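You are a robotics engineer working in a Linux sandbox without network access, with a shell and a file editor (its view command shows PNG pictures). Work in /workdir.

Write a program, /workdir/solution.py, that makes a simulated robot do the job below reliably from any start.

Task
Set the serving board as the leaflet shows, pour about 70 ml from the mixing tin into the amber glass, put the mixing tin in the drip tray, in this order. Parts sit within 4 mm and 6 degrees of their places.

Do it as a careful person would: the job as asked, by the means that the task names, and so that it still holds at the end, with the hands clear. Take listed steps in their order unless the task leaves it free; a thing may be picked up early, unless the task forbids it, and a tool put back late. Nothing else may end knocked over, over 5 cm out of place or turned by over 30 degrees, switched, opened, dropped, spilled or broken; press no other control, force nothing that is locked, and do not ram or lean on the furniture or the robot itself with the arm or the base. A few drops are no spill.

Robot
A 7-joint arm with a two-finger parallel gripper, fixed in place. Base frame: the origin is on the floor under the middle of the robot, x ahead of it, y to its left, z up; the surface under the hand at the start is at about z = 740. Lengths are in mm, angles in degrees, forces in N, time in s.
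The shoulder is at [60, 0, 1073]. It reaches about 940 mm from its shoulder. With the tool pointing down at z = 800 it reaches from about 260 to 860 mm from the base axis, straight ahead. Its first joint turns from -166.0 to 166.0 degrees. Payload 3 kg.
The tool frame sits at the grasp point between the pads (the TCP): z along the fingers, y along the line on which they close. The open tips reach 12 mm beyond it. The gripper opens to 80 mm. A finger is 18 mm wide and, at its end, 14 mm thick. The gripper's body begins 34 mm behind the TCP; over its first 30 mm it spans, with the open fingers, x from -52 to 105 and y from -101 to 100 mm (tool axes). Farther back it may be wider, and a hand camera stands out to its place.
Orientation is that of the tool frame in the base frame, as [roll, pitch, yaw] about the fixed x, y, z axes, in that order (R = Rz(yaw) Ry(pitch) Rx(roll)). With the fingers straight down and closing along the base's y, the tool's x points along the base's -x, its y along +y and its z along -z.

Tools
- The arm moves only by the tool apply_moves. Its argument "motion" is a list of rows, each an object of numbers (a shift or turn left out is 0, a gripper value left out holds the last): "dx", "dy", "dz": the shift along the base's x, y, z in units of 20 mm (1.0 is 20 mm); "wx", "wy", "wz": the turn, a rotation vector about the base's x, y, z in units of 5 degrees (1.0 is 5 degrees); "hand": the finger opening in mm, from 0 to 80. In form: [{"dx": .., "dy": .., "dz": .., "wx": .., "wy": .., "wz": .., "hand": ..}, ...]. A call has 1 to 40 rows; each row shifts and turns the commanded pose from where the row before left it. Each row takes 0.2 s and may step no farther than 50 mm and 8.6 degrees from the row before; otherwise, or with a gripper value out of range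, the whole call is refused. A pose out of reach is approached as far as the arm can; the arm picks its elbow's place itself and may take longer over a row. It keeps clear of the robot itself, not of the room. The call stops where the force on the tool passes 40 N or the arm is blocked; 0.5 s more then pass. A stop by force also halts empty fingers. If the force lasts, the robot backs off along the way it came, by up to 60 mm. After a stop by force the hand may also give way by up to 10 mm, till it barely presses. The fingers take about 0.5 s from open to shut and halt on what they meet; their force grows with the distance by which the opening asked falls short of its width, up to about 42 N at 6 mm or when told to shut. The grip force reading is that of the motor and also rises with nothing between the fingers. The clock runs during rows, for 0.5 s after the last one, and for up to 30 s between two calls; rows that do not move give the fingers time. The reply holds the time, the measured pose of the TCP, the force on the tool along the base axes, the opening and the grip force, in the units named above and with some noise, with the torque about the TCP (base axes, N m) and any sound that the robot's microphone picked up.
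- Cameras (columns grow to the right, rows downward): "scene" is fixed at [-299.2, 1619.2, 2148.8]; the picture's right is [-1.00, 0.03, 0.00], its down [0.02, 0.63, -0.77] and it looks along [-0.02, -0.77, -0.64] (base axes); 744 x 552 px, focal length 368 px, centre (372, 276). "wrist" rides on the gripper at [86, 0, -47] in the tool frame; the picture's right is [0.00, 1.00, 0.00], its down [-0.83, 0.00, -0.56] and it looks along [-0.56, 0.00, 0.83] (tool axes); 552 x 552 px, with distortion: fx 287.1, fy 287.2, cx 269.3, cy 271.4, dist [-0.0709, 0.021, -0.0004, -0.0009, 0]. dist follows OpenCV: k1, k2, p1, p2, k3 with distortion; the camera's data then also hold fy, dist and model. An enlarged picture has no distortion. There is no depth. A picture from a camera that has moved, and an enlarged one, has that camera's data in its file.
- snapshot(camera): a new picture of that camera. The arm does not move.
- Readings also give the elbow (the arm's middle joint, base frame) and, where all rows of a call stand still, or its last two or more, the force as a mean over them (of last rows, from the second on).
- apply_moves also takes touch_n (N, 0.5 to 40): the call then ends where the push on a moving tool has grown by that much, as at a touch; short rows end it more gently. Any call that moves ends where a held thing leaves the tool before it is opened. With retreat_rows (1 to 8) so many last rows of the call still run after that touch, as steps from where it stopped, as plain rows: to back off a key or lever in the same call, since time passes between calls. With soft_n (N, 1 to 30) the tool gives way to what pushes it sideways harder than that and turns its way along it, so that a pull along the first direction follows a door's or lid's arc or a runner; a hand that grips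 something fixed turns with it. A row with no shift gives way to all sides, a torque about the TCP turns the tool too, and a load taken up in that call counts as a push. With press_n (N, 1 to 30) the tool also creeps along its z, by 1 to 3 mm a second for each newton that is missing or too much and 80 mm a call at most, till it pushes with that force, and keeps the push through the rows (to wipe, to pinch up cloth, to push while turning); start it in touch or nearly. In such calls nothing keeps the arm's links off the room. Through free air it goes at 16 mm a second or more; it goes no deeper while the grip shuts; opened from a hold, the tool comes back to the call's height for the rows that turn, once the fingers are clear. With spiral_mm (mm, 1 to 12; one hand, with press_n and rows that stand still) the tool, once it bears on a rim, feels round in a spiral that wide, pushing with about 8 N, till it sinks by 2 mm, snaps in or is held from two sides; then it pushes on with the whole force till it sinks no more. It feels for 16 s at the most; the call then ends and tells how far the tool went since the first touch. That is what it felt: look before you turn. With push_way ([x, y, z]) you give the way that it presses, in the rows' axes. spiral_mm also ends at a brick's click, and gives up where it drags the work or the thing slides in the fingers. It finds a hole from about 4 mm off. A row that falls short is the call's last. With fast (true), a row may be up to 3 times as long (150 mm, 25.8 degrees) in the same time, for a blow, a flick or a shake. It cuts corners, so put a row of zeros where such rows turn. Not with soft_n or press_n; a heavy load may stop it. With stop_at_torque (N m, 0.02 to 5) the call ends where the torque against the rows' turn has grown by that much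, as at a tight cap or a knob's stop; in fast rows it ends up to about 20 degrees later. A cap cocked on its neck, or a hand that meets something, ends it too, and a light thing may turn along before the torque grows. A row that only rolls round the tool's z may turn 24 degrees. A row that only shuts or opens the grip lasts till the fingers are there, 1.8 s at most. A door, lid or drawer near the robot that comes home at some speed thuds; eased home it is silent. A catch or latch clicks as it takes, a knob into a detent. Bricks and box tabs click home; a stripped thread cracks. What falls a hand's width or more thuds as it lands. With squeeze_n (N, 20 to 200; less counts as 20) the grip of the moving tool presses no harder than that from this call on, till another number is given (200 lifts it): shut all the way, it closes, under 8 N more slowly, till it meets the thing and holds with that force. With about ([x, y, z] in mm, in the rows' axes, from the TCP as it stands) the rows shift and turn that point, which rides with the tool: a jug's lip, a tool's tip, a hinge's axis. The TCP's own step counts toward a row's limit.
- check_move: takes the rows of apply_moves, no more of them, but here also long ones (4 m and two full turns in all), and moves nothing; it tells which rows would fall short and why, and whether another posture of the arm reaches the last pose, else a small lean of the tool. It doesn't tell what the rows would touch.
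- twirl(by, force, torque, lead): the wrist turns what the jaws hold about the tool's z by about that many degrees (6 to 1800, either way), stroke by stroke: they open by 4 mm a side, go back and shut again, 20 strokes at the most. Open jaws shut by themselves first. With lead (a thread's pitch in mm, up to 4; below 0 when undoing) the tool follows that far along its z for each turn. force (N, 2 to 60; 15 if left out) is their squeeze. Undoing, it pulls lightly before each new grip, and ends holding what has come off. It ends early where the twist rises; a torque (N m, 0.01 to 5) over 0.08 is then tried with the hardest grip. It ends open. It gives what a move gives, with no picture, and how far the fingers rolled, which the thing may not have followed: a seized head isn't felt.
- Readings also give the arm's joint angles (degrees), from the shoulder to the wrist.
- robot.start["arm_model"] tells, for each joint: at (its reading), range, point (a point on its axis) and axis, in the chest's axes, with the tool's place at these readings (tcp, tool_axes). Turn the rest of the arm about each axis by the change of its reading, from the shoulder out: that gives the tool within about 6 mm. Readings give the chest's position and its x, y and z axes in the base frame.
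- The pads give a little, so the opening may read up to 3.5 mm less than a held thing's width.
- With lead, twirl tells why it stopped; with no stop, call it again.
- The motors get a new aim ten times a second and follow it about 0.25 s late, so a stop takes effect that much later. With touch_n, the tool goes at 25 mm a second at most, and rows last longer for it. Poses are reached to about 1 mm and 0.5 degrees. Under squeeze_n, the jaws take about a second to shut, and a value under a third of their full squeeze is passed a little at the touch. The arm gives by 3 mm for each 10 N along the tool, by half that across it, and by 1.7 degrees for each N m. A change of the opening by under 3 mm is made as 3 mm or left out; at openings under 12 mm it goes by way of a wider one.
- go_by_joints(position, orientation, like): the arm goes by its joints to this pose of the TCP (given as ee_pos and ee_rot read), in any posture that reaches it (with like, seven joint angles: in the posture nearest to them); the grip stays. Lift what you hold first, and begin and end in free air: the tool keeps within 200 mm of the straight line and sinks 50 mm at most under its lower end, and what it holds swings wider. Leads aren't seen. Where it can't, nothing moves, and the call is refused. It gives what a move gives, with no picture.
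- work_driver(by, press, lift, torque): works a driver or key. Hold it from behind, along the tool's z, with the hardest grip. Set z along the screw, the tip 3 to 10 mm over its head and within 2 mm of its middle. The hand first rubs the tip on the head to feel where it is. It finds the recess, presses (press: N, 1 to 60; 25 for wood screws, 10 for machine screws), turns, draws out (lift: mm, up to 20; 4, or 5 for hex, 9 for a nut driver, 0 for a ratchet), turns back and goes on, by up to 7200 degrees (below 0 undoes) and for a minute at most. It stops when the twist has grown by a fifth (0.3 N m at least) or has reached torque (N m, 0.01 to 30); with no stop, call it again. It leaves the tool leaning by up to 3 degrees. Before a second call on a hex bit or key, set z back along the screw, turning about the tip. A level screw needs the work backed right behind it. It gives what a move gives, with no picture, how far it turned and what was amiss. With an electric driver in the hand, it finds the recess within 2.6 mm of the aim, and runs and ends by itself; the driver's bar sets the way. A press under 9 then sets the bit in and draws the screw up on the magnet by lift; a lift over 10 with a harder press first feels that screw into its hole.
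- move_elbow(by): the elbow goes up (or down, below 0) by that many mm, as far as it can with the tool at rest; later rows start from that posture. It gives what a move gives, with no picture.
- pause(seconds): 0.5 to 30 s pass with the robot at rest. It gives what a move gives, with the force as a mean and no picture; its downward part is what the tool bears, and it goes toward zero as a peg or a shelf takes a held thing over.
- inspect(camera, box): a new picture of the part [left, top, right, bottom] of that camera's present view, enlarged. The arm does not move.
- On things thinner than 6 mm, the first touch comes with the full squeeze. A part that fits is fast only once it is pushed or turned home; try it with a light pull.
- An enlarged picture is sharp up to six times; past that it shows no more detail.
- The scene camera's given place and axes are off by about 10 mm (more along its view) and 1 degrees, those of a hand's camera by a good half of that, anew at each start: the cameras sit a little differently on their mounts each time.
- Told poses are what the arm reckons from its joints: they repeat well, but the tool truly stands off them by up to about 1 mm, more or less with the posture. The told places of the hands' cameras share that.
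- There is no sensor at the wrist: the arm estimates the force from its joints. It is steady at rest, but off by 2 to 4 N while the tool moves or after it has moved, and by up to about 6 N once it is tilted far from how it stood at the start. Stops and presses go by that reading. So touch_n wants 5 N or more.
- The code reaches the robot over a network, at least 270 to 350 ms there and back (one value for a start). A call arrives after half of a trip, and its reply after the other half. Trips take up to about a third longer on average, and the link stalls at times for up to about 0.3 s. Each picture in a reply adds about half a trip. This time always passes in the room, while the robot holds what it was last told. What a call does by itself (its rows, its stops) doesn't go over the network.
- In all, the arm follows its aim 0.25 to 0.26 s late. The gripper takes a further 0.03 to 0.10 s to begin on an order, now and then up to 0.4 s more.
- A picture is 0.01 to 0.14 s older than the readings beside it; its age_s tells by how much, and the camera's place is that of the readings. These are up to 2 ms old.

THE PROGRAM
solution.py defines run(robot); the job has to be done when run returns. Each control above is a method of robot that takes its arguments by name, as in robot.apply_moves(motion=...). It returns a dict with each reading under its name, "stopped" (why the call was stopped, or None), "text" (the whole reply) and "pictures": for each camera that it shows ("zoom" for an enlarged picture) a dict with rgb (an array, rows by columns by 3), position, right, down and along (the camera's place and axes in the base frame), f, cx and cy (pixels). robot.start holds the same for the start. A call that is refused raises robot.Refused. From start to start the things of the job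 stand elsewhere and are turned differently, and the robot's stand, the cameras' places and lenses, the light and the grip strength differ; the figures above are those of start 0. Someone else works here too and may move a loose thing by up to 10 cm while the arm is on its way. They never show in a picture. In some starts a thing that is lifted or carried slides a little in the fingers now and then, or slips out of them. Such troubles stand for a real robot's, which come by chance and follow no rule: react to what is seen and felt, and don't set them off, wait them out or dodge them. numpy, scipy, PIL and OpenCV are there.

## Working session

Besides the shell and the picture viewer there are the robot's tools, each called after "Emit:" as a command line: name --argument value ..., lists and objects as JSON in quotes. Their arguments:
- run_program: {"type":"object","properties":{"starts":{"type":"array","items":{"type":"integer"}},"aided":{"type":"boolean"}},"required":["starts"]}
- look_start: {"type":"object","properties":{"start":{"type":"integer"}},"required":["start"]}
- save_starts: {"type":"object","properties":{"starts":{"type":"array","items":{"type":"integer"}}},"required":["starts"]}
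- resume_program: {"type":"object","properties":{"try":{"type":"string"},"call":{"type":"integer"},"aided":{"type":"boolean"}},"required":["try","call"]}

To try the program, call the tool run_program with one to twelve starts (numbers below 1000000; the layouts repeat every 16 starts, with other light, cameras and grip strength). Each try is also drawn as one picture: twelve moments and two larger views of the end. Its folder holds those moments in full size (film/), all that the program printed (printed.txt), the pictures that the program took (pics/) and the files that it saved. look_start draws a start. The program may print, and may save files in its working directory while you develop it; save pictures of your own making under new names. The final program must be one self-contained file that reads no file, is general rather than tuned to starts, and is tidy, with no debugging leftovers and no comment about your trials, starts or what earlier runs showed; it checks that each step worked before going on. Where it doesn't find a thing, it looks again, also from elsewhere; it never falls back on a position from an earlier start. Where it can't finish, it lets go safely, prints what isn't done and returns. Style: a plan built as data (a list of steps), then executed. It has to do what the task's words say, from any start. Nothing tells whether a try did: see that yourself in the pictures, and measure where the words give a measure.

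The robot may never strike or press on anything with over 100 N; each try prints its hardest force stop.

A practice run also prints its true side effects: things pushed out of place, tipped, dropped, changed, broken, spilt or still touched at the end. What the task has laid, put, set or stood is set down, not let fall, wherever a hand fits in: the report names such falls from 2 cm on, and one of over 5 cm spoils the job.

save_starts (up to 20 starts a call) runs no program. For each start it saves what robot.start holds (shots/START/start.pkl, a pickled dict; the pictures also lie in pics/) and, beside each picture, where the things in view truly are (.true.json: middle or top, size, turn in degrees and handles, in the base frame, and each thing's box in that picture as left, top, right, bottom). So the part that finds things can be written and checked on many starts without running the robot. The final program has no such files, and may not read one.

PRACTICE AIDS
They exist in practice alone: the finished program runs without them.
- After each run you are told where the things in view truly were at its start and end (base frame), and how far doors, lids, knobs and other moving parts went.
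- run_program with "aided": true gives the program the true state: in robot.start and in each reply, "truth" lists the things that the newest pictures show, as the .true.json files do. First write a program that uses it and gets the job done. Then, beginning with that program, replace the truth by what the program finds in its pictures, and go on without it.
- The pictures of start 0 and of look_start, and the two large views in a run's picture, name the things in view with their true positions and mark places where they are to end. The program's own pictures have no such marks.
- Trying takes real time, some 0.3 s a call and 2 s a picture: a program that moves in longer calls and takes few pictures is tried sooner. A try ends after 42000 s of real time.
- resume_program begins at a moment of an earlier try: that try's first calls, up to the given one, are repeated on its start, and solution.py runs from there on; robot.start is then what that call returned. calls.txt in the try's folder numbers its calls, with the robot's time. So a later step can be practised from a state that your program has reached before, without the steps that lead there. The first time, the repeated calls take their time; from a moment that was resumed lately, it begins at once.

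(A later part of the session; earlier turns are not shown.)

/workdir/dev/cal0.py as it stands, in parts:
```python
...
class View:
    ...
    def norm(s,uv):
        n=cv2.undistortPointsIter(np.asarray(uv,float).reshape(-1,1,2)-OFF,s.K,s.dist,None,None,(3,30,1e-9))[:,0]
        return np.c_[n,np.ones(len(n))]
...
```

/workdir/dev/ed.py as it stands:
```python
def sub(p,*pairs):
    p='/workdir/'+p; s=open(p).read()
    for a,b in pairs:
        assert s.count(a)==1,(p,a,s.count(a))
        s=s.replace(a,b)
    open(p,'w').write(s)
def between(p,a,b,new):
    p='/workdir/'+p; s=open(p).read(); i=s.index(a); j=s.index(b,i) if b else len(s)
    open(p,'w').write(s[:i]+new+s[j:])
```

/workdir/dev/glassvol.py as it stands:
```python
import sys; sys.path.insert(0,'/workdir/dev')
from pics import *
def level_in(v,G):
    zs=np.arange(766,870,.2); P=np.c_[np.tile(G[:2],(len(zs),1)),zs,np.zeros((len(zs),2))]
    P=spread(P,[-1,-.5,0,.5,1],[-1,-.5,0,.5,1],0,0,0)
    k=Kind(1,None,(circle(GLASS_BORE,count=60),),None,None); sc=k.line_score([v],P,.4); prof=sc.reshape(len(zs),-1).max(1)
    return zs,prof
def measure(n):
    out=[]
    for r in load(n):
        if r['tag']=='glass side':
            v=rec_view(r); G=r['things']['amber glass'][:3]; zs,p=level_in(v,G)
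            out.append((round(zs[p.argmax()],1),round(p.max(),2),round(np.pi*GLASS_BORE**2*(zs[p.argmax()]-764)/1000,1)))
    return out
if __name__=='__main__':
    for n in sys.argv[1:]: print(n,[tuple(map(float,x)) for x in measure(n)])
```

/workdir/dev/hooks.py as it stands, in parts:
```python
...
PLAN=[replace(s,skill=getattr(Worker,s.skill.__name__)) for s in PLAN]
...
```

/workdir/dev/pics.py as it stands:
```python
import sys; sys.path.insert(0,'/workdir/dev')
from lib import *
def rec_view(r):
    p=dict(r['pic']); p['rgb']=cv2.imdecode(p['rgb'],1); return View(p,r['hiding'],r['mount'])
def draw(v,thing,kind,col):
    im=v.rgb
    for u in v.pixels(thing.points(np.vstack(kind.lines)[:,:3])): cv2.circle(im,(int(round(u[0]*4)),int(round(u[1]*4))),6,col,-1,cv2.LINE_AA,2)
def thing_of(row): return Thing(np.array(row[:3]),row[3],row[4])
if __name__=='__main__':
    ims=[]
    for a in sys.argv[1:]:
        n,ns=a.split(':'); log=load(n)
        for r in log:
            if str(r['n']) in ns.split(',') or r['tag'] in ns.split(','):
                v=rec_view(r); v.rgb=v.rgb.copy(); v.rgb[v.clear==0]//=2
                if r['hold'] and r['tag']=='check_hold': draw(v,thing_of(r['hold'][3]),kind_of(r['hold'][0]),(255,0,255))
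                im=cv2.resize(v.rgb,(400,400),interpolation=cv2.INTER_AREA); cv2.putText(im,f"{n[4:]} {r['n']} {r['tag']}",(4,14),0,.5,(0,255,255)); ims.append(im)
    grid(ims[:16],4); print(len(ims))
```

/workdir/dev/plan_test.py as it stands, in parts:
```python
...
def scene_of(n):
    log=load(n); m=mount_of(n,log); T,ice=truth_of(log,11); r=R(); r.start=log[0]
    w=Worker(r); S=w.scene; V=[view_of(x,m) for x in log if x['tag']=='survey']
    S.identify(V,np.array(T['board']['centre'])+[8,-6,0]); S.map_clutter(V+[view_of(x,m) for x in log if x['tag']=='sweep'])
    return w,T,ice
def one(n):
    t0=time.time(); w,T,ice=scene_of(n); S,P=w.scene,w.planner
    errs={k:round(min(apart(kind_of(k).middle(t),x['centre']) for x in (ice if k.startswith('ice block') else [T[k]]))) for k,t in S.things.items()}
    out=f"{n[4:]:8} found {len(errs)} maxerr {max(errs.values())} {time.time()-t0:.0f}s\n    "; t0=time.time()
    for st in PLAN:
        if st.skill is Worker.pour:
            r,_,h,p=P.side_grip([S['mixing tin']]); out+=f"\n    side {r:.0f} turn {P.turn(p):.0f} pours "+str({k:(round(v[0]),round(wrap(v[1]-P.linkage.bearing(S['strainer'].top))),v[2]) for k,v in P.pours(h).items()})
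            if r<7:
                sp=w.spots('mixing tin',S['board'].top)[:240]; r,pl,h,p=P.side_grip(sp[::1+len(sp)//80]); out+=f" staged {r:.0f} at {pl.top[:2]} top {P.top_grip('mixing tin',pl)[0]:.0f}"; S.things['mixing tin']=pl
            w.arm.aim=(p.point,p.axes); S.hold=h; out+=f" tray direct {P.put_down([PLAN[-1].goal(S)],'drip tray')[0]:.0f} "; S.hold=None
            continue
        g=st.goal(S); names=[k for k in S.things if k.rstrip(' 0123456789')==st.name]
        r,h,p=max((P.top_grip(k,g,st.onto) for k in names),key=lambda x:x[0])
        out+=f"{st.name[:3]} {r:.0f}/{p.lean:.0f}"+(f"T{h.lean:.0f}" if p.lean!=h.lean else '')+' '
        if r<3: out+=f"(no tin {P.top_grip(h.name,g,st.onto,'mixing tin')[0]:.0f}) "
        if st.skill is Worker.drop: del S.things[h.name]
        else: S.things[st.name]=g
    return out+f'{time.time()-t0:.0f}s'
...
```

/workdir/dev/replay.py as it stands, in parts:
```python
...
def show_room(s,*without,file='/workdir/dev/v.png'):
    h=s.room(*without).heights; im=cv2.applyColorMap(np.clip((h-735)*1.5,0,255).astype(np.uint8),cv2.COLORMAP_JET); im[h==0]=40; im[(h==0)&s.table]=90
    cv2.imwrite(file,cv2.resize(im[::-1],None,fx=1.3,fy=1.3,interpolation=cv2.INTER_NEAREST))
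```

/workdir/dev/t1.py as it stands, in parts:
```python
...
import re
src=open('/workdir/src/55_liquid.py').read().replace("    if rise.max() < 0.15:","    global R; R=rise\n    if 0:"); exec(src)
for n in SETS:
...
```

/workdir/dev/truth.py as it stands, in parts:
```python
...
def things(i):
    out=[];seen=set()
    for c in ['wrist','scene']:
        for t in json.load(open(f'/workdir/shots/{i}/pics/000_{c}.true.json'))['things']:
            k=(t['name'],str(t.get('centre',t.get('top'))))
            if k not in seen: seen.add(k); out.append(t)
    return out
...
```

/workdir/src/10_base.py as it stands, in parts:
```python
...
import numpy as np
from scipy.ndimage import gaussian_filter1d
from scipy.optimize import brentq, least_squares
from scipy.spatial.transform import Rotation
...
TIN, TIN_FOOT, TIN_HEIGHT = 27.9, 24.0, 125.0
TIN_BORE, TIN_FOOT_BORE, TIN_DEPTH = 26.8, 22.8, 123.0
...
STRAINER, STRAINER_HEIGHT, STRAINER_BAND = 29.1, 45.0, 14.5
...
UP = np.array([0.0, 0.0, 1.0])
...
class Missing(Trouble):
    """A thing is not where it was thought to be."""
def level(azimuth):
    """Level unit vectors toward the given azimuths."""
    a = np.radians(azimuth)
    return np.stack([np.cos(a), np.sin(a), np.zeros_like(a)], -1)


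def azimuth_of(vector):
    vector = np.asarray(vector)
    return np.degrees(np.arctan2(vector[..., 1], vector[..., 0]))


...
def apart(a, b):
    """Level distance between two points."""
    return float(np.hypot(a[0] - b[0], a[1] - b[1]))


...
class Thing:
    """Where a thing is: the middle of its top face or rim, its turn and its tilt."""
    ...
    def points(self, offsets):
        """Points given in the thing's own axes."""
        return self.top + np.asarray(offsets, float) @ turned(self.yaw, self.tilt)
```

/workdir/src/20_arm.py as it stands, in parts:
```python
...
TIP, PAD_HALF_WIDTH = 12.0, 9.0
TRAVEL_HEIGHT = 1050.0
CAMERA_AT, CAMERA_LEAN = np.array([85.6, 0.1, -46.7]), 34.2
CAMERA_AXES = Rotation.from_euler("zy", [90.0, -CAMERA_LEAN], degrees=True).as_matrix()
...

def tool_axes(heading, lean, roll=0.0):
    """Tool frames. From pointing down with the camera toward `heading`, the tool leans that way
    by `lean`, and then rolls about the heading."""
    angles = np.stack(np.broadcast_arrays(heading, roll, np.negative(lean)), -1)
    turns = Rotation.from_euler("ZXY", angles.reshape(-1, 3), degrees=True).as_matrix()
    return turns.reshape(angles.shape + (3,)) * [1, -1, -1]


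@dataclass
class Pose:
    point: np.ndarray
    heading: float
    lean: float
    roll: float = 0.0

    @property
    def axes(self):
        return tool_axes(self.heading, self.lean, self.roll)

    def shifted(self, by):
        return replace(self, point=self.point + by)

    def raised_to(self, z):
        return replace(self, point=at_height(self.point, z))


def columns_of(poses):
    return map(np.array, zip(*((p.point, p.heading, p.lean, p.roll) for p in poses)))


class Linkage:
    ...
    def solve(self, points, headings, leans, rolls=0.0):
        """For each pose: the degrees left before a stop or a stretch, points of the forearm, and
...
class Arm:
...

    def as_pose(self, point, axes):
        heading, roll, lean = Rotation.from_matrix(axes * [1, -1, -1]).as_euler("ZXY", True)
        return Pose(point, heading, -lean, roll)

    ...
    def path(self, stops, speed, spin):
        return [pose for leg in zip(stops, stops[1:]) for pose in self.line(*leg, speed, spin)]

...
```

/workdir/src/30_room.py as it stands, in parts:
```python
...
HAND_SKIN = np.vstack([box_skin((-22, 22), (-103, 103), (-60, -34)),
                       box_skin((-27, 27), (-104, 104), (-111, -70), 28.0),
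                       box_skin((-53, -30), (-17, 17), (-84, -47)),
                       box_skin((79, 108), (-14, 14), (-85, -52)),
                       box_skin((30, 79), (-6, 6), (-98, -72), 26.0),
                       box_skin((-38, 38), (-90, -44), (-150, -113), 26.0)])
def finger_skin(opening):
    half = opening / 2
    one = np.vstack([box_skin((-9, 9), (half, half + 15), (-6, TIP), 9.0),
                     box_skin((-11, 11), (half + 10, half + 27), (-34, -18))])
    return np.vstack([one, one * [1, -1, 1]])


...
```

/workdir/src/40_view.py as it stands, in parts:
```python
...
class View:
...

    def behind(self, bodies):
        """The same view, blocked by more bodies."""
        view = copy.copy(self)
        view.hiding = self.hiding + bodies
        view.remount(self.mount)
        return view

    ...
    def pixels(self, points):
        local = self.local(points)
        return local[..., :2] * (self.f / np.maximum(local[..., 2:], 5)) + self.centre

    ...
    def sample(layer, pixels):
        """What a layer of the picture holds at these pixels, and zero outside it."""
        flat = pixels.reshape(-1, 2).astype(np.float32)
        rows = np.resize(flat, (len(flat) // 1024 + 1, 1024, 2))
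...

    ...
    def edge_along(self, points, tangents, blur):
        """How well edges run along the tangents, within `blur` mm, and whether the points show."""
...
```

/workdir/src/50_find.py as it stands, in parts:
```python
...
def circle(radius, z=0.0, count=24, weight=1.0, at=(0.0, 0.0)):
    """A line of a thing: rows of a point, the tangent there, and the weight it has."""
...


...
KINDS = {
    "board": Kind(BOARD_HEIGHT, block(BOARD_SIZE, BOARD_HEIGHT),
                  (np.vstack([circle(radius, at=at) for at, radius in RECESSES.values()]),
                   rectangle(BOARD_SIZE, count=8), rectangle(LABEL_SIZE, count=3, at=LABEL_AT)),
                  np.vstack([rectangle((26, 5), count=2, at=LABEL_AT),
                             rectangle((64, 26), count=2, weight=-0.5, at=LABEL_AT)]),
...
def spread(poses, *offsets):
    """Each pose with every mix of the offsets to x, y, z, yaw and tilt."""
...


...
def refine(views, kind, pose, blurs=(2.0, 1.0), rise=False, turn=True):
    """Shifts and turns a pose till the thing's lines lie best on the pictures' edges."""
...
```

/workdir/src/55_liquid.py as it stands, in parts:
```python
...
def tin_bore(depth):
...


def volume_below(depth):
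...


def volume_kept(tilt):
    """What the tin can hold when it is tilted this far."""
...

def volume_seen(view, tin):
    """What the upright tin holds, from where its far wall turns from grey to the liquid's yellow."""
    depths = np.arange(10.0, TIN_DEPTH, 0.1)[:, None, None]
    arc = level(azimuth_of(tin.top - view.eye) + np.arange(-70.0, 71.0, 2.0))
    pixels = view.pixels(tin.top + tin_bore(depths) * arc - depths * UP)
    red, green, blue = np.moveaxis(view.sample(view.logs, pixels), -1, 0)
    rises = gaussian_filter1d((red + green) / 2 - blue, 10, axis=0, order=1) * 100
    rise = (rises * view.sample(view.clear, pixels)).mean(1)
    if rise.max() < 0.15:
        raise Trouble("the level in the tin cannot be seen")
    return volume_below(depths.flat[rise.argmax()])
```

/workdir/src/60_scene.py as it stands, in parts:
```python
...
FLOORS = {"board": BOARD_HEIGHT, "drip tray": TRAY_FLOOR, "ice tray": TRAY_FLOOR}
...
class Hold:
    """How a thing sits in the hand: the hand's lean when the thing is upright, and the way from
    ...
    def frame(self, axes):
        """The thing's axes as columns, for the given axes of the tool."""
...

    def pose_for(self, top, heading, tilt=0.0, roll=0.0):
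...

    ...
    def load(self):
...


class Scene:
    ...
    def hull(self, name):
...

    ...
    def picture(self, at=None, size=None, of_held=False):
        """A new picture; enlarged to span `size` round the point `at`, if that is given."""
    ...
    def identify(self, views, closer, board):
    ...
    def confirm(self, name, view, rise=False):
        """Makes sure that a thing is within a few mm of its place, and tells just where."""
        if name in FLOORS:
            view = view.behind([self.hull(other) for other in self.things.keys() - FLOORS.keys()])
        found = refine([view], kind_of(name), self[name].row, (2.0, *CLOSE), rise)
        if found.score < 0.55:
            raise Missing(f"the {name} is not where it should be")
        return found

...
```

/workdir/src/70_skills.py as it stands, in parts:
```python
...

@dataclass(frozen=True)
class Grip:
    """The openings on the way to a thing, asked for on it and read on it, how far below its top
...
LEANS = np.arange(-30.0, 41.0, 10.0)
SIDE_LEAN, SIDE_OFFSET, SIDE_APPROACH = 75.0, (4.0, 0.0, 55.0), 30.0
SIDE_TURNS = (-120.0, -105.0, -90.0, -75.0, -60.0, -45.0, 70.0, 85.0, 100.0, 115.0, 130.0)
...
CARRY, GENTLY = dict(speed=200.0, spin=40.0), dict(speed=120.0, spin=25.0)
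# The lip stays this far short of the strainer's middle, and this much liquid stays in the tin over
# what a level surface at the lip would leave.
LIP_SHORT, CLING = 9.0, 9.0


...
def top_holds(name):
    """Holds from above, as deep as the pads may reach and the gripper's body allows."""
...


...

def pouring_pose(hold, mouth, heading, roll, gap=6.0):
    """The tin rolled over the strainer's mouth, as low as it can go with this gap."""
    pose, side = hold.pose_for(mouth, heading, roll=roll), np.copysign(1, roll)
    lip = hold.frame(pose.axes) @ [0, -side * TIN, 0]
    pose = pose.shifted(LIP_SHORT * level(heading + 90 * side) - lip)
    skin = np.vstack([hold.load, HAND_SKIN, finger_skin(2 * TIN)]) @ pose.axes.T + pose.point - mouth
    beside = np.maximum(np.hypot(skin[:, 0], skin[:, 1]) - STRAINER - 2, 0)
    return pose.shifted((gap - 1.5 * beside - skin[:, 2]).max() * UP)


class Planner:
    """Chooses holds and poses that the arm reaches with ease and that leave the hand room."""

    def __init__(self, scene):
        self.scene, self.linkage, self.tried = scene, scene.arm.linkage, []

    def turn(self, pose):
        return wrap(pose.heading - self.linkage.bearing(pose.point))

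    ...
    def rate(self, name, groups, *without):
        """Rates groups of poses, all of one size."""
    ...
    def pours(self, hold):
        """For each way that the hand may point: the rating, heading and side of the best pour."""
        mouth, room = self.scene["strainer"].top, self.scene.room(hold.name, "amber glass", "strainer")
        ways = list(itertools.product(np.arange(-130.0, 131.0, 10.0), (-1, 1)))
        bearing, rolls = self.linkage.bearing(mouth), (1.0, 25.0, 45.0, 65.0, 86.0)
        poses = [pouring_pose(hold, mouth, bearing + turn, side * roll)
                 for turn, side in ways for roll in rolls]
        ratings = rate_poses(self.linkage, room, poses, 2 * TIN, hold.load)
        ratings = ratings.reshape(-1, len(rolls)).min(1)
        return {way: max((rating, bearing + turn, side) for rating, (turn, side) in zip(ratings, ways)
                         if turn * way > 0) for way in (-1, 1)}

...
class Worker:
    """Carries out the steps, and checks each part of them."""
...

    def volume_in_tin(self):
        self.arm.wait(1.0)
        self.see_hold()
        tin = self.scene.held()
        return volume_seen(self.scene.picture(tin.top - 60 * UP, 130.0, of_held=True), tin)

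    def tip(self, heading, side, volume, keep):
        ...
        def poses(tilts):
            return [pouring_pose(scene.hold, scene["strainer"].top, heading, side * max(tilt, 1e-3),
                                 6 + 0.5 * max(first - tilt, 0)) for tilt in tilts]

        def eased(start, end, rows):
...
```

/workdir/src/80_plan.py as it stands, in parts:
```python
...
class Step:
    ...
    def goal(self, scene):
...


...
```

View /workdir/dev/v.png

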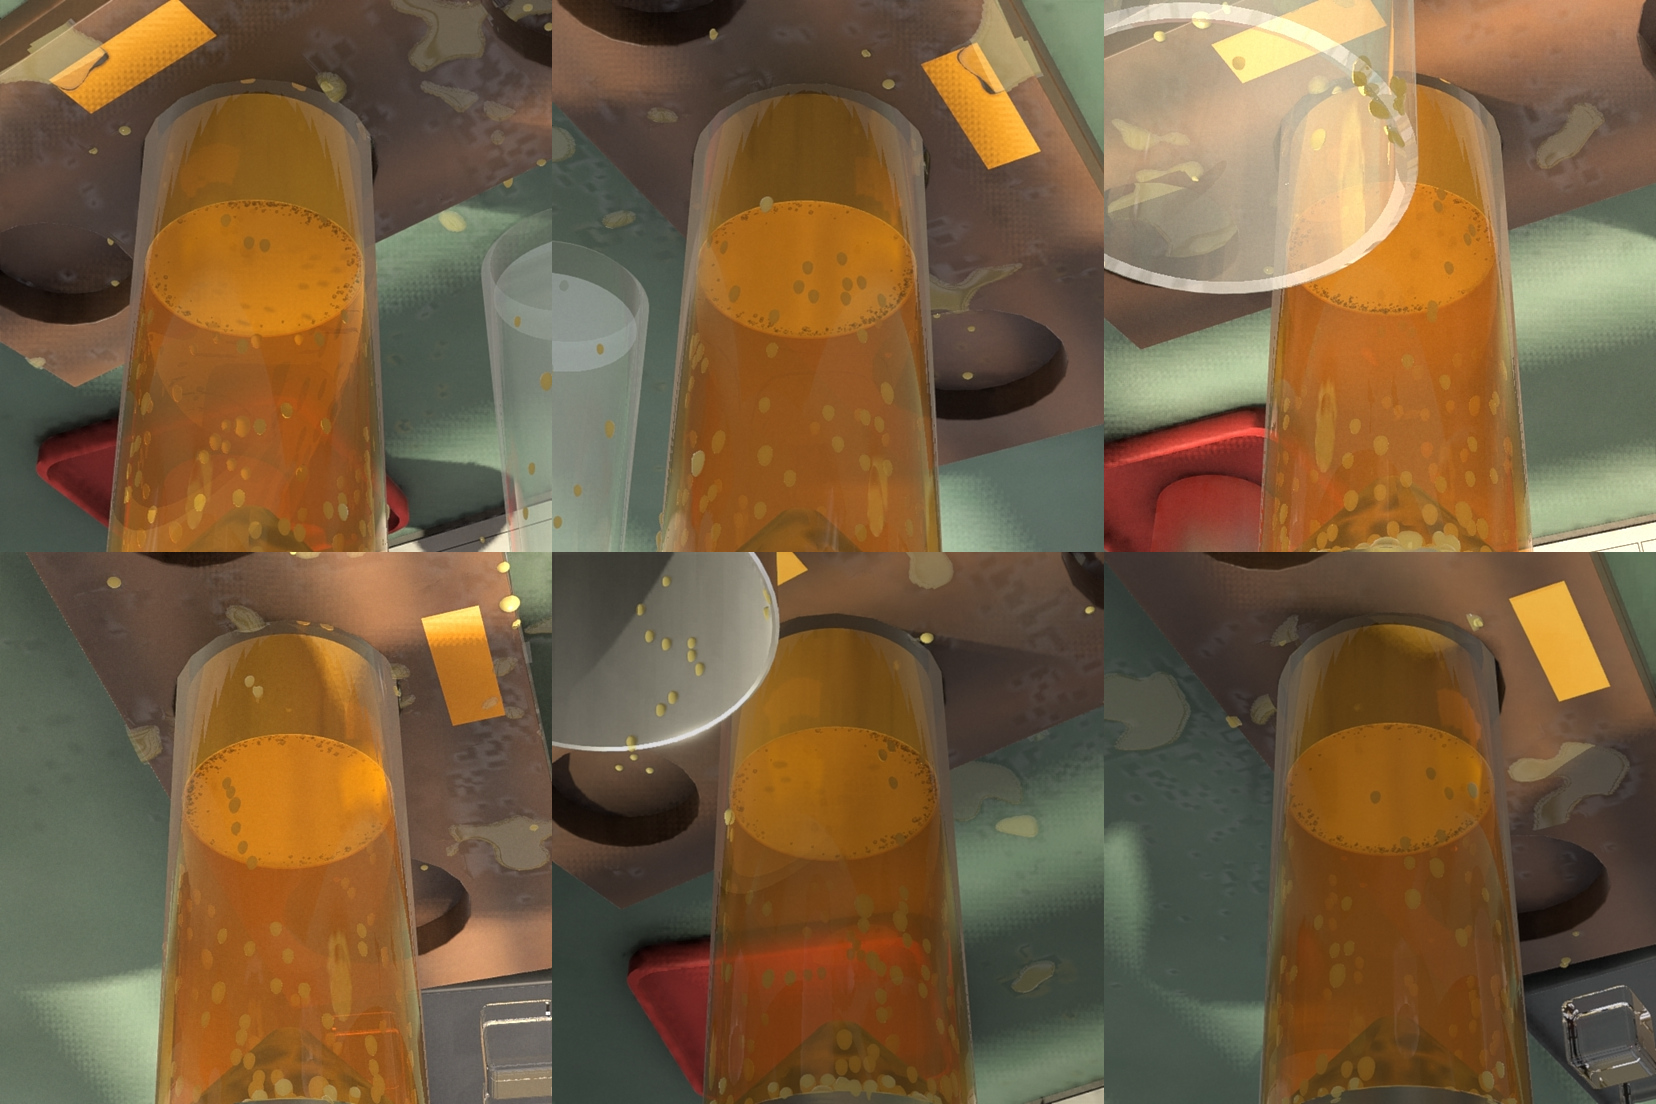

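```bash
cd /workdir
cat > /tmp/e.py <<'E'
import sys; sys.path.insert(0,'/workdir/dev')
from ed import *
between('src/20_arm.py','def tool_axes(','@dataclass\nclass Pose','''def tool_axes(heading, lean, roll=0.0):
    """Tool frames. From pointing down with the camera toward `heading`, the tool leans that way
    by `lean`, and then tips to one side, and a little forward, by `roll`."""
    heading, lean, roll = np.broadcast_arrays(heading, lean, roll)
    skew = SKEW * np.sign(roll.ravel())
    tipped = Rotation.from_euler("ZXZ", np.c_[heading.ravel() + skew, roll.ravel(), -skew], True)
    turns = tipped * Rotation.from_euler("Y", -lean.reshape(-1, 1), True)
    return turns.as_matrix().reshape(heading.shape + (3, 3)) * [1, -1, -1]


''')
sub('src/20_arm.py',("TRAVEL_HEIGHT = 1050.0\n","TRAVEL_HEIGHT, SKEW = 1050.0, 16.0\n"))
between('src/20_arm.py','    def as_pose(self','    @property\n    def point','''    @property
    def pose(self):
        point, axes = self.aim
        roll = np.degrees(np.arcsin(np.clip(-axes[2, 1] / np.cos(np.radians(SKEW)), -1, 1)))
        heading = azimuth_of(axes[:, 1]) - azimuth_of(tool_axes(0.0, 0.0, roll)[:, 1])
        ahead, _, down = axes[:, 2] @ tool_axes(heading, 0.0, roll)
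        return Pose(point, heading, np.degrees(np.arctan2(ahead, down)), roll)

''')
between('src/70_skills.py','def pouring_pose(','class Planner','''class Pouring:
    """The tin's poses over the strainer's mouth, as low as the tin and the hand can go."""
    ROLLS = np.arange(1.0, 91.0, 3.0)

    def __init__(self, hold, mouth):
        self.hold, self.mouth, needs = hold, mouth, []
        skin = np.vstack([hold.load, HAND_SKIN, finger_skin(2 * TIN)])
        for pose in (self.lip_at_mouth(0.0, roll) for roll in self.ROLLS):
            x, y, z = (pose.point + skin @ pose.axes.T - mouth).T
            beside = np.maximum(np.hypot(x, y) - STRAINER - 3, 0)
            needs.append((LIP_GAP - beside ** 3 / 3 - z).max())
        self.lifts = (needs - 2.5 * abs(self.ROLLS - self.ROLLS[:, None])).max(1)

    def lip_at_mouth(self, heading, roll):
        pose, way = self.hold.pose_for(self.mouth, heading, roll=roll), np.copysign(90 - SKEW, -roll)
        lip = self.hold.frame(pose.axes) @ (TIN * level(way))
        return pose.shifted(-LIP_SHORT * level(heading + way) - lip)

    def pose(self, heading, roll):
        lift = np.interp(abs(roll), self.ROLLS, self.lifts)
        return self.lip_at_mouth(heading, roll).shifted(lift * UP)


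''')
sub('src/70_skills.py',("SIDE_APPROACH = 75.0,","SIDE_APPROACH = 70.0,"),
("""# The lip stays this far short of the strainer's middle, and this much liquid stays in the tin over
# what a level surface at the lip would leave.
LIP_SHORT, CLING = 9.0, 9.0
""","""# The lip stays this far short of the strainer's middle, the tin this far over its rim, and this much
# liquid stays in the tin over what a level surface at the lip would leave.
LIP_SHORT, LIP_GAP, CLING = 9.0, 6.0, 14.0
"""),
("""        poses = [pouring_pose(hold, mouth, bearing + turn, side * roll)
                 for turn, side in ways for roll in rolls]
""","""        pouring = Pouring(hold, mouth)
        poses = [pouring.pose(bearing + turn, side * roll) for turn, side in ways for roll in rolls]
"""),("(1.0, 25.0, 45.0, 65.0, 86.0)","(1.0, 25.0, 45.0, 56.0, 66.0, 76.0, 86.0)"),
("""            return [pouring_pose(scene.hold, scene["strainer"].top, heading, side * max(tilt, 1e-3),
                                 6 + 0.5 * max(first - tilt, 0)) for tilt in tilts]
""","""            pouring = Pouring(scene.hold, scene["strainer"].top)
            return [pouring.pose(heading, side * max(tilt, 1e-3)) for tilt in tilts]
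"""))
E
python /tmp/e.py; cat > /tmp/a.py <<'E'
import sys; sys.path.insert(0,'/workdir/dev')
from lib import *
import lib
for lean in (70,65,75):
  for sk in (10,16,22):
    lib.SKEW=float(sk); h=Hold('mixing tin',lean,np.array([4.,0,55])); P=Pouring(h,np.zeros(3)); cl=[]
    for r in P.ROLLS[15::3]:
        p=P.pose(0.,r); s=p.point+np.vstack([HAND_SKIN,finger_skin(52)])@p.axes.T
        cl.append(np.hypot(np.maximum(np.hypot(s[:,0],s[:,1])-29.1,0),np.maximum(s[:,2],0)).min())
    print(lean,sk,P.lifts[::3].round(),np.round(cl))
lib.SKEW=16.
class A(Arm):
    def __init__(s): pass
a=A()
for x in [(30,70,0),(-100,70,80),(170,20,-45),(10,-20,0.3)]:
    a.aim=(np.zeros(3),tool_axes(*x)); print(x,a.pose)
print([(t,round(volume_kept(t),1)) for t in range(60,88,2)])
E
python /tmp/a.py
```

```text
70 10 [131. 123. 101.  78.  63.  49.  27.  15.  12.   8.] [ 8.  9. 13. 16. 18.]
70 16 [131. 123. 101.  78.  62.  50.  27.  15.  12.   8.] [ 8. 13. 18. 20. 21.]
70 22 [131. 122. 100.  77.  59.  46.  24.  15.  12.   8.] [ 7. 14. 20. 24. 25.]
65 10 [131. 123. 101.  78.  63.  49.  34.  15.  12.   8.] [ 8.  8. 10. 12. 14.]
65 16 [131. 123. 101.  78.  62.  48.  25.  15.  12.   8.] [ 7. 12. 15. 16. 18.]
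65 22 [131. 122. 100.  77.  57.  47.  24.  15.  12.   8.] [ 8. 15. 19. 20. 21.]
75 10 [131. 123. 101.  78.  62.  51.  29.  15.  12.   8.] [ 9. 11. 16. 19. 21.]
75 16 [131. 123. 101.  78.  62.  51.  29.  15.  12.   8.] [ 9. 12. 18. 22. 25.]
75 22 [131. 122. 100.  77.  60.  47.  25.  15.  12.   8.] [ 7. 13. 19. 23. 27.]
(30, 70, 0) Pose(point=array([0., 0., 0.]), heading=np.float64(29.999999999999993), lean=np.float64(70.00000000000001), roll=np.float64(-1.654364620426737e-15))
(-100, 70, 80) Pose(point=array([0., 0., 0.]), heading=np.float64(260.0000000000001), lean=np.float64(70.00000000000013), roll=np.float64(80.00000000000003))
(170, 20, -45) Pose(point=array([0., 0., 0.]), heading=np.float64(170.0), lean=np.float64(20.0), roll=np.float64(-45.000000000000014))
(10, -20, 0.3) Pose(point=array([0., 0., 0.]), heading=np.float64(10.0), lean=np.float64(-20.000000000000004), roll=np.float64(0.30000000000000016))
[(60, np.float64(141.6)), (62, np.float64(134.1)), (64, np.float64(125.6)), (66, np.float64(116.0)), (68, np.float64(104.9)), (70, np.float64(92.6)), (72, np.float64(79.7)), (74, np.float64(66.8)), (76, np.float64(54.3)), (78, np.float64(42.2)), (80, np.float64(30.9)), (82, np.float64(20.6)), (84, np.float64(11.6)), (86, np.float64(4.4))]
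```

```bash
cd /workdir && cat > dev/lev3.py <<'E'
import sys; sys.path.insert(0,'/workdir/dev')
from pics import *
def profile(view,tin):
    kind=KINDS['mixing tin']; t0=tin
    tin=refine([view],kind,tin.row,(1.,.5,.25),rise=True,turn=False)
    depths=np.arange(20.,124.,.5); aside=np.arange(-7,7.1,.5); ring=level(np.arange(0,360,7.5)); tang=level(np.arange(0,360,7.5)+90).astype(np.float32)
    offs=np.stack(np.meshgrid(aside,aside,0),-1).reshape(-1,1,3); out=[]
    yellow=cv2.GaussianBlur(view.logs[...,:2].mean(2)-view.logs[...,2],(0,0),1.)
    for d in depths:
        mid=tin.points([0,0,-d])+offs; P=mid+tin_bore(d)*ring
        share=(tin.top[2]-view.eye[2])/(P[...,2:]-view.eye[2]); vis=np.linalg.norm((view.eye+share*(P-view.eye)-tin.top)[...,:2],axis=-1)<TIN_BORE-.7
        e,c=view.edge_along(P,np.broadcast_to(tang,P.shape),.35); vis=vis*c
        y=view.sample(yellow,view.pixels(P-.6*ring))-view.sample(yellow,view.pixels(P+.6*ring))
        n=.7*vis.sum(1)+.3*len(ring); E=(e*vis).sum(1)/n; Y=(np.clip(y/.15,-1,1)*vis).sum(1)/n; k=(E+Y).argmax()
        out.append((d,E[k]+Y[k],E[k],Y[k],*offs[k,0,:2],vis[k].mean()))
    return tin.top-t0.top,tin.score,np.array(out)
if __name__=='__main__':
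  for n in sys.argv[1:]:
    for r in load(n):
        if r['tag']=='volume_in_tin':
            v=rec_view(dict(r,hiding=[])); d,s,o=profile(v,thing_of(r['hold'][3])); sc=o[:,1]
            pk=[i for i in range(1,len(o)-1) if sc[i]==sc[max(0,i-8):i+9].max()]; pk.sort(key=lambda i:-sc[i])
            print(n,r['n'],d,round(s,2),' | '.join(f'd{o[i,0]:.1f} v{volume_below(o[i,0]):.1f} e{o[i,2]:.2f} y{o[i,3]:.2f} {o[i,4:6]} vis{o[i,6]:.1f}' for i in pk[:2]))
E
time python dev/lev3.py 016_start0 016_start5 016_start3 | head -14
```

```text
016_start0 116 [ 0.2 -0.3 -2. ] 1.23 d64.0 v104.7 e0.95 y0.79 [0.5 0. ] vis1.0 | d107.0 v26.7 e0.51 y0.18 [-0.5  3. ] vis1.0
016_start0 125 [ 0.2  0.  -2.2] 1.28 d98.0 v42.3 e0.95 y0.75 [ 0.  -0.5] vis1.0 | d112.0 v18.2 e0.50 y0.38 [-1.  0.] vis1.0
016_start0 133 [ 0.  -0.2 -2.2] 1.27 d104.0 v31.9 e1.01 y0.73 [ 0.  -0.5] vis1.0 | d119.5 v5.7 e0.54 y0.32 [-1.5 -1.5] vis1.0
016_start5 117 [-0.6  0.9 -1.8] 1.32 d64.0 v104.7 e0.81 y0.81 [ 0.5 -0.5] vis0.7 | d85.0 v65.5 e0.31 y0.19 [ 7. -7.] vis0.8
016_start5 126 [-0.6  0.9 -1.2] 1.19 d98.0 v42.3 e0.86 y0.43 [ 0. -1.] vis0.6 | d109.5 v22.5 e0.59 y0.34 [ 4.  -0.5] vis0.7
016_start5 134 [-0.2  1.  -1.1] 1.21 d104.5 v31.0 e0.85 y0.49 [ 0.5 -1.5] vis0.6 | d26.5 v180.3 e0.15 y0.18 [-1.5  7. ] vis0.6
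016_start3 117 [0.3 0.1 1.3] 1.32 d64.5 v103.7 e0.84 y0.81 [ 0.5 -0.5] vis0.6 | d32.0 v168.7 e0.21 y0.03 [-0.5 -4. ] vis0.8
016_start3 126 [ 1.7  0.5 -0.1] 1.36 d95.0 v47.6 e0.72 y0.57 [-1.  -0.5] vis0.5 | d107.5 v25.9 e0.57 y0.49 [5. 0.] vis0.5
016_start3 134 [ 0.   0.  -0.1] 1.29 d105.0 v30.2 e0.50 y0.37 [-0.5  0.5] vis0.2 | d91.0 v54.7 e0.43 y0.37 [-7. -2.] vis0.2
016_start3 139 [ 0.2  0.1 -0.1] 1.34 d107.5 v25.9 e0.51 y0.29 [ 1.  -0.5] vis0.2 | d114.5 v14.1 e0.47 y0.30 [4. 1.] vis0.3
016_start3 144 [0.1 0.1 0. ] 1.35 d102.5 v34.5 e0.48 y0.28 [-1.5 -0.5] vis0.2 | d115.0 v13.2 e0.48 y0.27 [4.5 1. ] vis0.3
016_start3 149 [0.1 0.1 0. ] 1.35 d107.5 v25.9 e0.52 y0.26 [1. 0.] vis0.2 | d21.5 v190.9 e0.18 y0.01 [6.5 6.5] vis0.9
016_start3 154 [0.1 0.1 0. ] 1.34 d105.5 v29.3 e0.49 y0.25 [ 0.  -0.5] vis0.2 | d59.5 v113.4 e0.11 y0.09 [2.  0.5] vis0.5
016_start3 159 [0.1 0.2 0. ] 1.35 d104.5 v31.0 e0.52 y0.25 [-0.5 -0.5] vis0.2 | d116.5 v10.7 e0.47 y0.25 [5.  1.5] vis0.3
real	0m30.720s
user	0m30.439s
sys	0m0.248s
```

```bash
cd /workdir && cat > /tmp/e.py <<'E'
import sys; sys.path.insert(0,'/workdir/dev')
from ed import *
between('src/55_liquid.py','def volume_seen(',None,'''def volume_seen(view, tin):
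    """What the tin holds, from the size of the liquid's yellow surface as seen through the mouth."""
    tin = refine([view], KINDS["mixing tin"], tin.row, (1.0, 0.5, 0.25), rise=True, turn=False)
    yellow = cv2.GaussianBlur(view.logs[..., :2].mean(2) - view.logs[..., 2], (0, 0), 1.0)
    depths, aside, scores = np.arange(20.0, TIN_DEPTH, 0.5), np.arange(-5.0, 5.1, 0.5), []
    offsets, ring = spread(np.zeros(5), aside, aside, 0, 0, 0)[:, None, :3], circle(1.0, count=48)
    for depth in depths:
        points = tin.points([0, 0, -depth]) + offsets + tin_bore(depth) * ring[:, :3]
        share = (tin.top[2] - view.eye[2]) / (points[..., 2:] - view.eye[2])
        at_mouth = view.eye + share * (points - view.eye) - tin.top
        edge, shown = view.edge_along(points, ring[:, 3:6], 0.35)
        shown = shown * (np.linalg.norm(at_mouth, axis=-1) < TIN_BORE - 0.7)
        inside, outside = (view.sample(yellow, view.pixels(points + way * ring[:, :3]))
                           for way in (-0.6, 0.6))
        found = ((edge + np.clip((inside - outside) / 0.15, -1, 1)) * shown).sum(1)
        scores.append((found / (0.7 * shown.sum(1) + 0.3 * len(ring))).max())
    if max(scores) < 0.8:
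        raise Missing("the level in the tin cannot be seen")
    return volume_below(depths[np.argmax(scores)])
''')
sub('src/10_base.py',("from scipy.ndimage import gaussian_filter1d\n",""))
sub('src/40_view.py',('''    def behind(self, bodies):
        """The same view, blocked by more bodies."""
        view = copy.copy(self)
        view.hiding = self.hiding + bodies
''','''    def hidden_by(self, bodies):
        view = copy.copy(self)
        view.hiding = bodies
'''))
sub('src/60_scene.py',("            view = view.behind([self.hull(other) for other in self.things.keys() - FLOORS.keys()])\n",
"            hulls = [self.hull(other) for other in self.things.keys() - FLOORS.keys()]\n            view = view.hidden_by(view.hiding + hulls)\n"))
sub('src/70_skills.py',("9.0, 6.0, 14.0","9.0, 6.0, 17.0"),
("        return volume_seen(self.scene.picture(tin.top - 60 * UP, 130.0, of_held=True), tin)\n",
 "        return volume_seen(self.scene.picture(tin.top - 15 * UP, 90.0).hidden_by([]), tin)\n"))
sub('dev/plan_test.py',("S.identify(V,np.array(T['board']['centre'])+[8,-6,0])","S.identify(V,[],Thing(np.array(T['board']['centre'])+[8,-6,12],T['board']['yaw']))"),
("        g=st.goal(S);","        if st.skill is Worker.see_ice: continue\n        g=st.goal(S);"))
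E
python /tmp/e.py; time python dev/plan_test.py
```

```text
start0   found 15 maxerr 4 17s
    sod 20/10 amb 19/20 ice 7/10 ice 17/10 ice 8/0 ice 17/10 ice 17/10 ice 18/10 lim 6/20 str -28/20T-30 (no tin 9) 
    side 15 turn -75 pours {-1: (17, -30, -1), 1: (20, 90, -1)} tray direct -32 mix 18/0 6s
start17  found 15 maxerr 3 16s
    sod 17/20 amb 20/20 ice 7/10 ice 7/10 ice 17/10 ice 7/10 ice 15/30 ice 13/40 lim 6/20 str 15/10 
    side 11 turn -105 pours {-1: (17, -30, -1), 1: (20, 90, -1)} tray direct 3 mix 18/30 6s
start2   found 15 maxerr 2 15s
    sod 20/10 amb 19/10 ice 8/10 ice 16/10 ice 7/20 ice 17/0 ice 13/-10 ice 11/10 lim 6/10 str 14/10 
    side -2 turn 70 pours {-1: (18, -30, -1), 1: (20, 70, -1)} staged 15 at [145. 811.] top 17 tray direct 12 mix 17/20 7s
start3   found 15 maxerr 4 15s
    sod 15/40 amb 20/20 ice 8/10 ice 14/10 ice 8/10 ice 11/10 ice 11/-20 ice 4/10 lim 6/20 str 15/10 
    side -61 turn -45 pours {-1: (17, -30, -1), 1: (20, 70, -1)} staged 15 at [258.5 536.5] top -1 tray direct -56 mix 17/40 7s
start19  found 15 maxerr 3 16s
    sod 16/40 amb 20/20 ice 7/10 ice 16/10 ice 7/10 ice 11/-20 ice 7/20 ice 4/10 lim 6/20 str 15/0 
    side -60 turn -45 pours {-1: (17, -30, -1), 1: (20, 70, -1)} staged 15 at [256.9 536.7] top -1 tray direct -56 mix 17/40 7s
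start20  found 15 maxerr 5 16s
    sod 18/10 amb 19/20 ice 8/0 ice 8/10 ice 17/10 ice 14/10 ice 6/20 ice 13/40 lim 6/10 str 15/10 
    side 15 turn -90 pours {-1: (18, -30, -1), 1: (20, 80, -1)} tray direct -6 mix 19/10 6s
start21  found 15 maxerr 2 16s
    sod 20/10 amb 19/20 ice 7/10 ice 17/10 ice 6/20 ice 16/20 ice 4/30 ice -27/30 (no tin -27) lim 6/10 str 16/20 
    side 1 turn 70 pours {-1: (19, -30, -1), 1: (20, 70, -1)} staged 15 at [219.7 525. ] top 18 tray direct -50 mix 17/30 7s
start22  found 15 maxerr 3 16s
    sod 20/10 amb 19/20 ice 7/10 ice 17/10 ice 7/10 ice 17/10 ice 11/0 ice 15/30 lim 6/20 str 15/20 
    side 15 turn -120 pours {-1: (16, -30, -1), 1: (20, 90, -1)} tray direct -4 mix 21/10 6s
start38  found 15 maxerr 2 16s
    sod 20/10 amb 19/20 ice 8/10 ice 15/20 ice 7/10 ice 17/10 ice 12/0 ice 15/30 lim 6/20 str 15/20 
    side 15 turn -120 pours {-1: (16, -30, -1), 1: (20, 90, -1)} tray direct -4 mix 21/10 6s
start7   found 15 maxerr 2 15s
    sod 20/20 amb 19/10 ice 7/10 ice 7/10 ice 17/10 ice 16/0 ice 9/40 ice 13/40 lim 6/10 str 3/32T-20 
    side 12 turn -120 pours {-1: (16, -30, -1), 1: (20, 90, -1)} tray direct -15 mix 20/10 5s
start24  found 15 maxerr 1 16s
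    sod 19/20 amb 17/10 ice 7/10 ice 16/10 ice 7/10 ice 17/10 ice 13/30 ice 16/30 lim 5/10 str 16/10 
    side 11 turn 70 pours {-1: (18, -120, -1), 1: (11, 100, 1)} tray direct -22 mix 20/10 6s
start25  found 15 maxerr 2 15s
    sod 19/20 amb 19/10 ice 7/10 ice 16/10 ice 8/10 ice 16/10 ice 12/0 ice 16/10 lim 6/10 str 13/20 
    side 12 turn -60 pours {-1: (15, -120, 1), 1: (20, 110, -1)} tray direct -20 mix 18/30 5s
start26  found 15 maxerr 3 16s
    sod 19/40 amb 17/10 ice 8/10 ice 16/10 ice 8/10 ice 17/10 ice 17/10 ice 19/10 lim 3/10 (no tin 3) str 16/0 
    side 15 turn 70 pours {-1: (19, -100, 1), 1: (19, 100, -1)} tray direct -13 mix 20/10 6s
start27  found 15 maxerr 3 16s
    sod 20/20 amb 19/20 ice 7/20 ice 17/10 ice 7/10 ice 17/10 ice 10/10 ice 16/30 lim 1/-10 (no tin 6) str 16/20 
    side 12 turn 70 pours {-1: (14, -20, -1), 1: (20, 100, -1)} tray direct -17 mix 20/10 6s
start28  found 15 maxerr 3 15s
    sod 17/30 amb 19/30 ice 7/10 ice 16/0 ice 7/10 ice 17/10 ice 13/40 ice 12/30 lim 6/20 str 18/10 
    side -21 turn 70 pours {-1: (17, -30, -1), 1: (20, 90, -1)} staged 15 at [422.5 549.8] top 17 tray direct -10 mix 18/30 7s
start29  found 15 maxerr 2 15s
    sod 16/30 amb 19/10 ice 8/10 ice 16/0 ice 7/10 ice 17/10 ice 17/10 ice 15/30 lim 5/-20 str 17/10 
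    side 14 turn -45 pours {-1: (17, -30, -1), 1: (20, 90, -1)} tray direct -16 mix 20/10 6s
start30  found 15 maxerr 3 15s
    sod 18/10 amb 20/20 ice 7/10 ice 17/0 ice 7/10 ice 17/0 ice 17/10 ice 14/30 lim 5/-20 str -21/70T20 (no tin 16) 
    side 4 turn 70 pours {-1: (17, -30, -1), 1: (20, 90, -1)} staged 15 at [282.8 427.5] top 17 tray direct -30 mix 17/0 7s
start31  found 15 maxerr 2 15s
    sod 21/10 amb 17/10 ice 8/0 ice 17/10 ice 7/10 ice 17/0 ice 16/0 ice 17/20 lim 6/20 str 15/0 
    side 15 turn -60 pours {-1: (20, -70, 1), 1: (-12, 110, -1)} tray direct -46 mix 16/20 6s
real	3m17.131s
user	6m27.883s
sys	0m1.906s
```

```bash
cd /workdir && cat > /tmp/a.py <<'E'
import sys; sys.path.insert(0,'/workdir/dev')
from plan_test import *
from replay import show_room
w,T,ice=scene_of([s for s in SETS if s.endswith('start21')][0]); S,P=w.scene,w.planner
for st in PLAN[:2]: S.things[st.name]=st.goal(S)
print(P.linkage.shoulder)
holds=top_holds('ice block')
for k in sorted(S.things):
    if k.startswith('ice block'):
        holds=top_holds(k); picks=[P.poses(h,S[k]) for h in holds]; others=[o for o in S.things if o.startswith('ice block')]
        print(k,S[k].row,round(apart(S[k].top,P.linkage.shoulder)),[round(P.turn(p)) for p in picks[0]])
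        print(np.c_[P.rate(k,picks,'ice tray',*others),P.linkage.solve(*columns_of(sum(picks,[])))[0].reshape(-1,4)].round()[2:])
show_room(S)
E
python /tmp/a.py
```

```text
[  60.    0. 1073.]
ice block 0 [ 60.7 719.  773.   37.7   0. ] 719 [-52, 38, 128, -142]
[[  14.  -15.   15.   12.   38.   -4.   35.   32.]
 [  17.  -17.   17.   17.   44.   -9.   44.   44.]
 [  18.  -28.   15.   17.   35.  -17.   38.   35.]
 [  17.  -49.    1. -138.   28.  -31.   26.   19.]
 [  16.  -82. -139. -139.   26.  -52.    8.  -90.]
 [  13. -125. -139. -139.   21.  -80.  -90.  -90.]]
ice block 1 [107.4 756.  773.   38.    0. ] 757 [-48, 42, 132, -138]
[[-141. -141.   -2.   -0.   17.   -8.   39.   39.]
 [ -12.  -22.  -14.    4.   31.  -13.   31.   31.]
 [   1.  -33. -138. -138.   39.  -20.   17.   15.]
 [   8.  -51. -138. -138.   32.  -32.  -90.  -90.]
 [  13.  -77. -139. -139.   26.  -49.  -90.  -90.]
 [  13. -111. -139. -139.   26.  -71.  -90.  -90.]]
ice block 2 [153.7 794.2 773.   34.3   0. ] 800 [-49, 41, 131, -139]
[[-141. -141.  -31.  -30.  -90.  -90.   19.   21.]
 [-138. -138. -138. -138.   -3.  -12.   -3.   -3.]
 [ -28.  -30. -138. -138.   19.  -18.  -90.  -90.]
 [ -28.  -44. -138. -138.   28.  -27.  -90.  -90.]
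 [ -27.  -65. -139. -139.   33.  -41.  -90.  -90.]
 [ -27.  -95. -139. -139.   30.  -60.  -90.  -90.]]
ice block 3 [116.4 840.2 773.   36.1   0. ] 842 [-50, 40, 130, -140]
[[-141. -141. -141. -141.  -90.  -90.  -90.  -90.]
 [-138. -138. -138. -138.  -90.  -90.  -90.  -90.]
 [-138. -138. -138. -138.  -90.  -90.  -90.  -90.]
 [-138. -138. -138. -138.  -90.  -21.  -90.  -90.]
 [   8.  -53. -139. -139.    8.  -33.  -90.  -90.]
 [  13.  -77. -139. -139.   15.  -49.  -90.  -90.]]
ice block 4 [ 22.7 764.7 773.   38.5   0. ] 766 [-54, 36, 126, -144]
[[-141. -141.   15.   16.   13.   -4.   35.   38.]
 [  15.  -14.   15.   15.   27.   -7.   27.   27.]
 [  18.  -23. -138. -138.   35.  -13.   13.    5.]
 [  16.  -39. -138. -138.   32.  -24.  -90.  -90.]
 [  15.  -64. -139. -139.   26.  -40.  -90.  -90.]
 [  13. -101. -139. -139.   20.  -65.  -90.  -90.]]
ice block 5 [ 69.9 802.2 773.   37.8   0. ] 802 [-52, 38, 128, -142]
[[-141. -141.    2.   11.  -90.  -90.   16.   20.]
 [-138. -138. -138. -138.  -90.  -90.  -90.  -90.]
 [   5.  -25. -138. -138.   16.  -15.  -90.  -90.]
 [  16.  -39. -138. -138.   26.  -24.  -90.  -90.]
 [  16.  -60. -139. -139.   31.  -38.  -90.  -90.]
 [  13.  -90. -139. -139.   33.  -57.  -90.  -90.]]
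```

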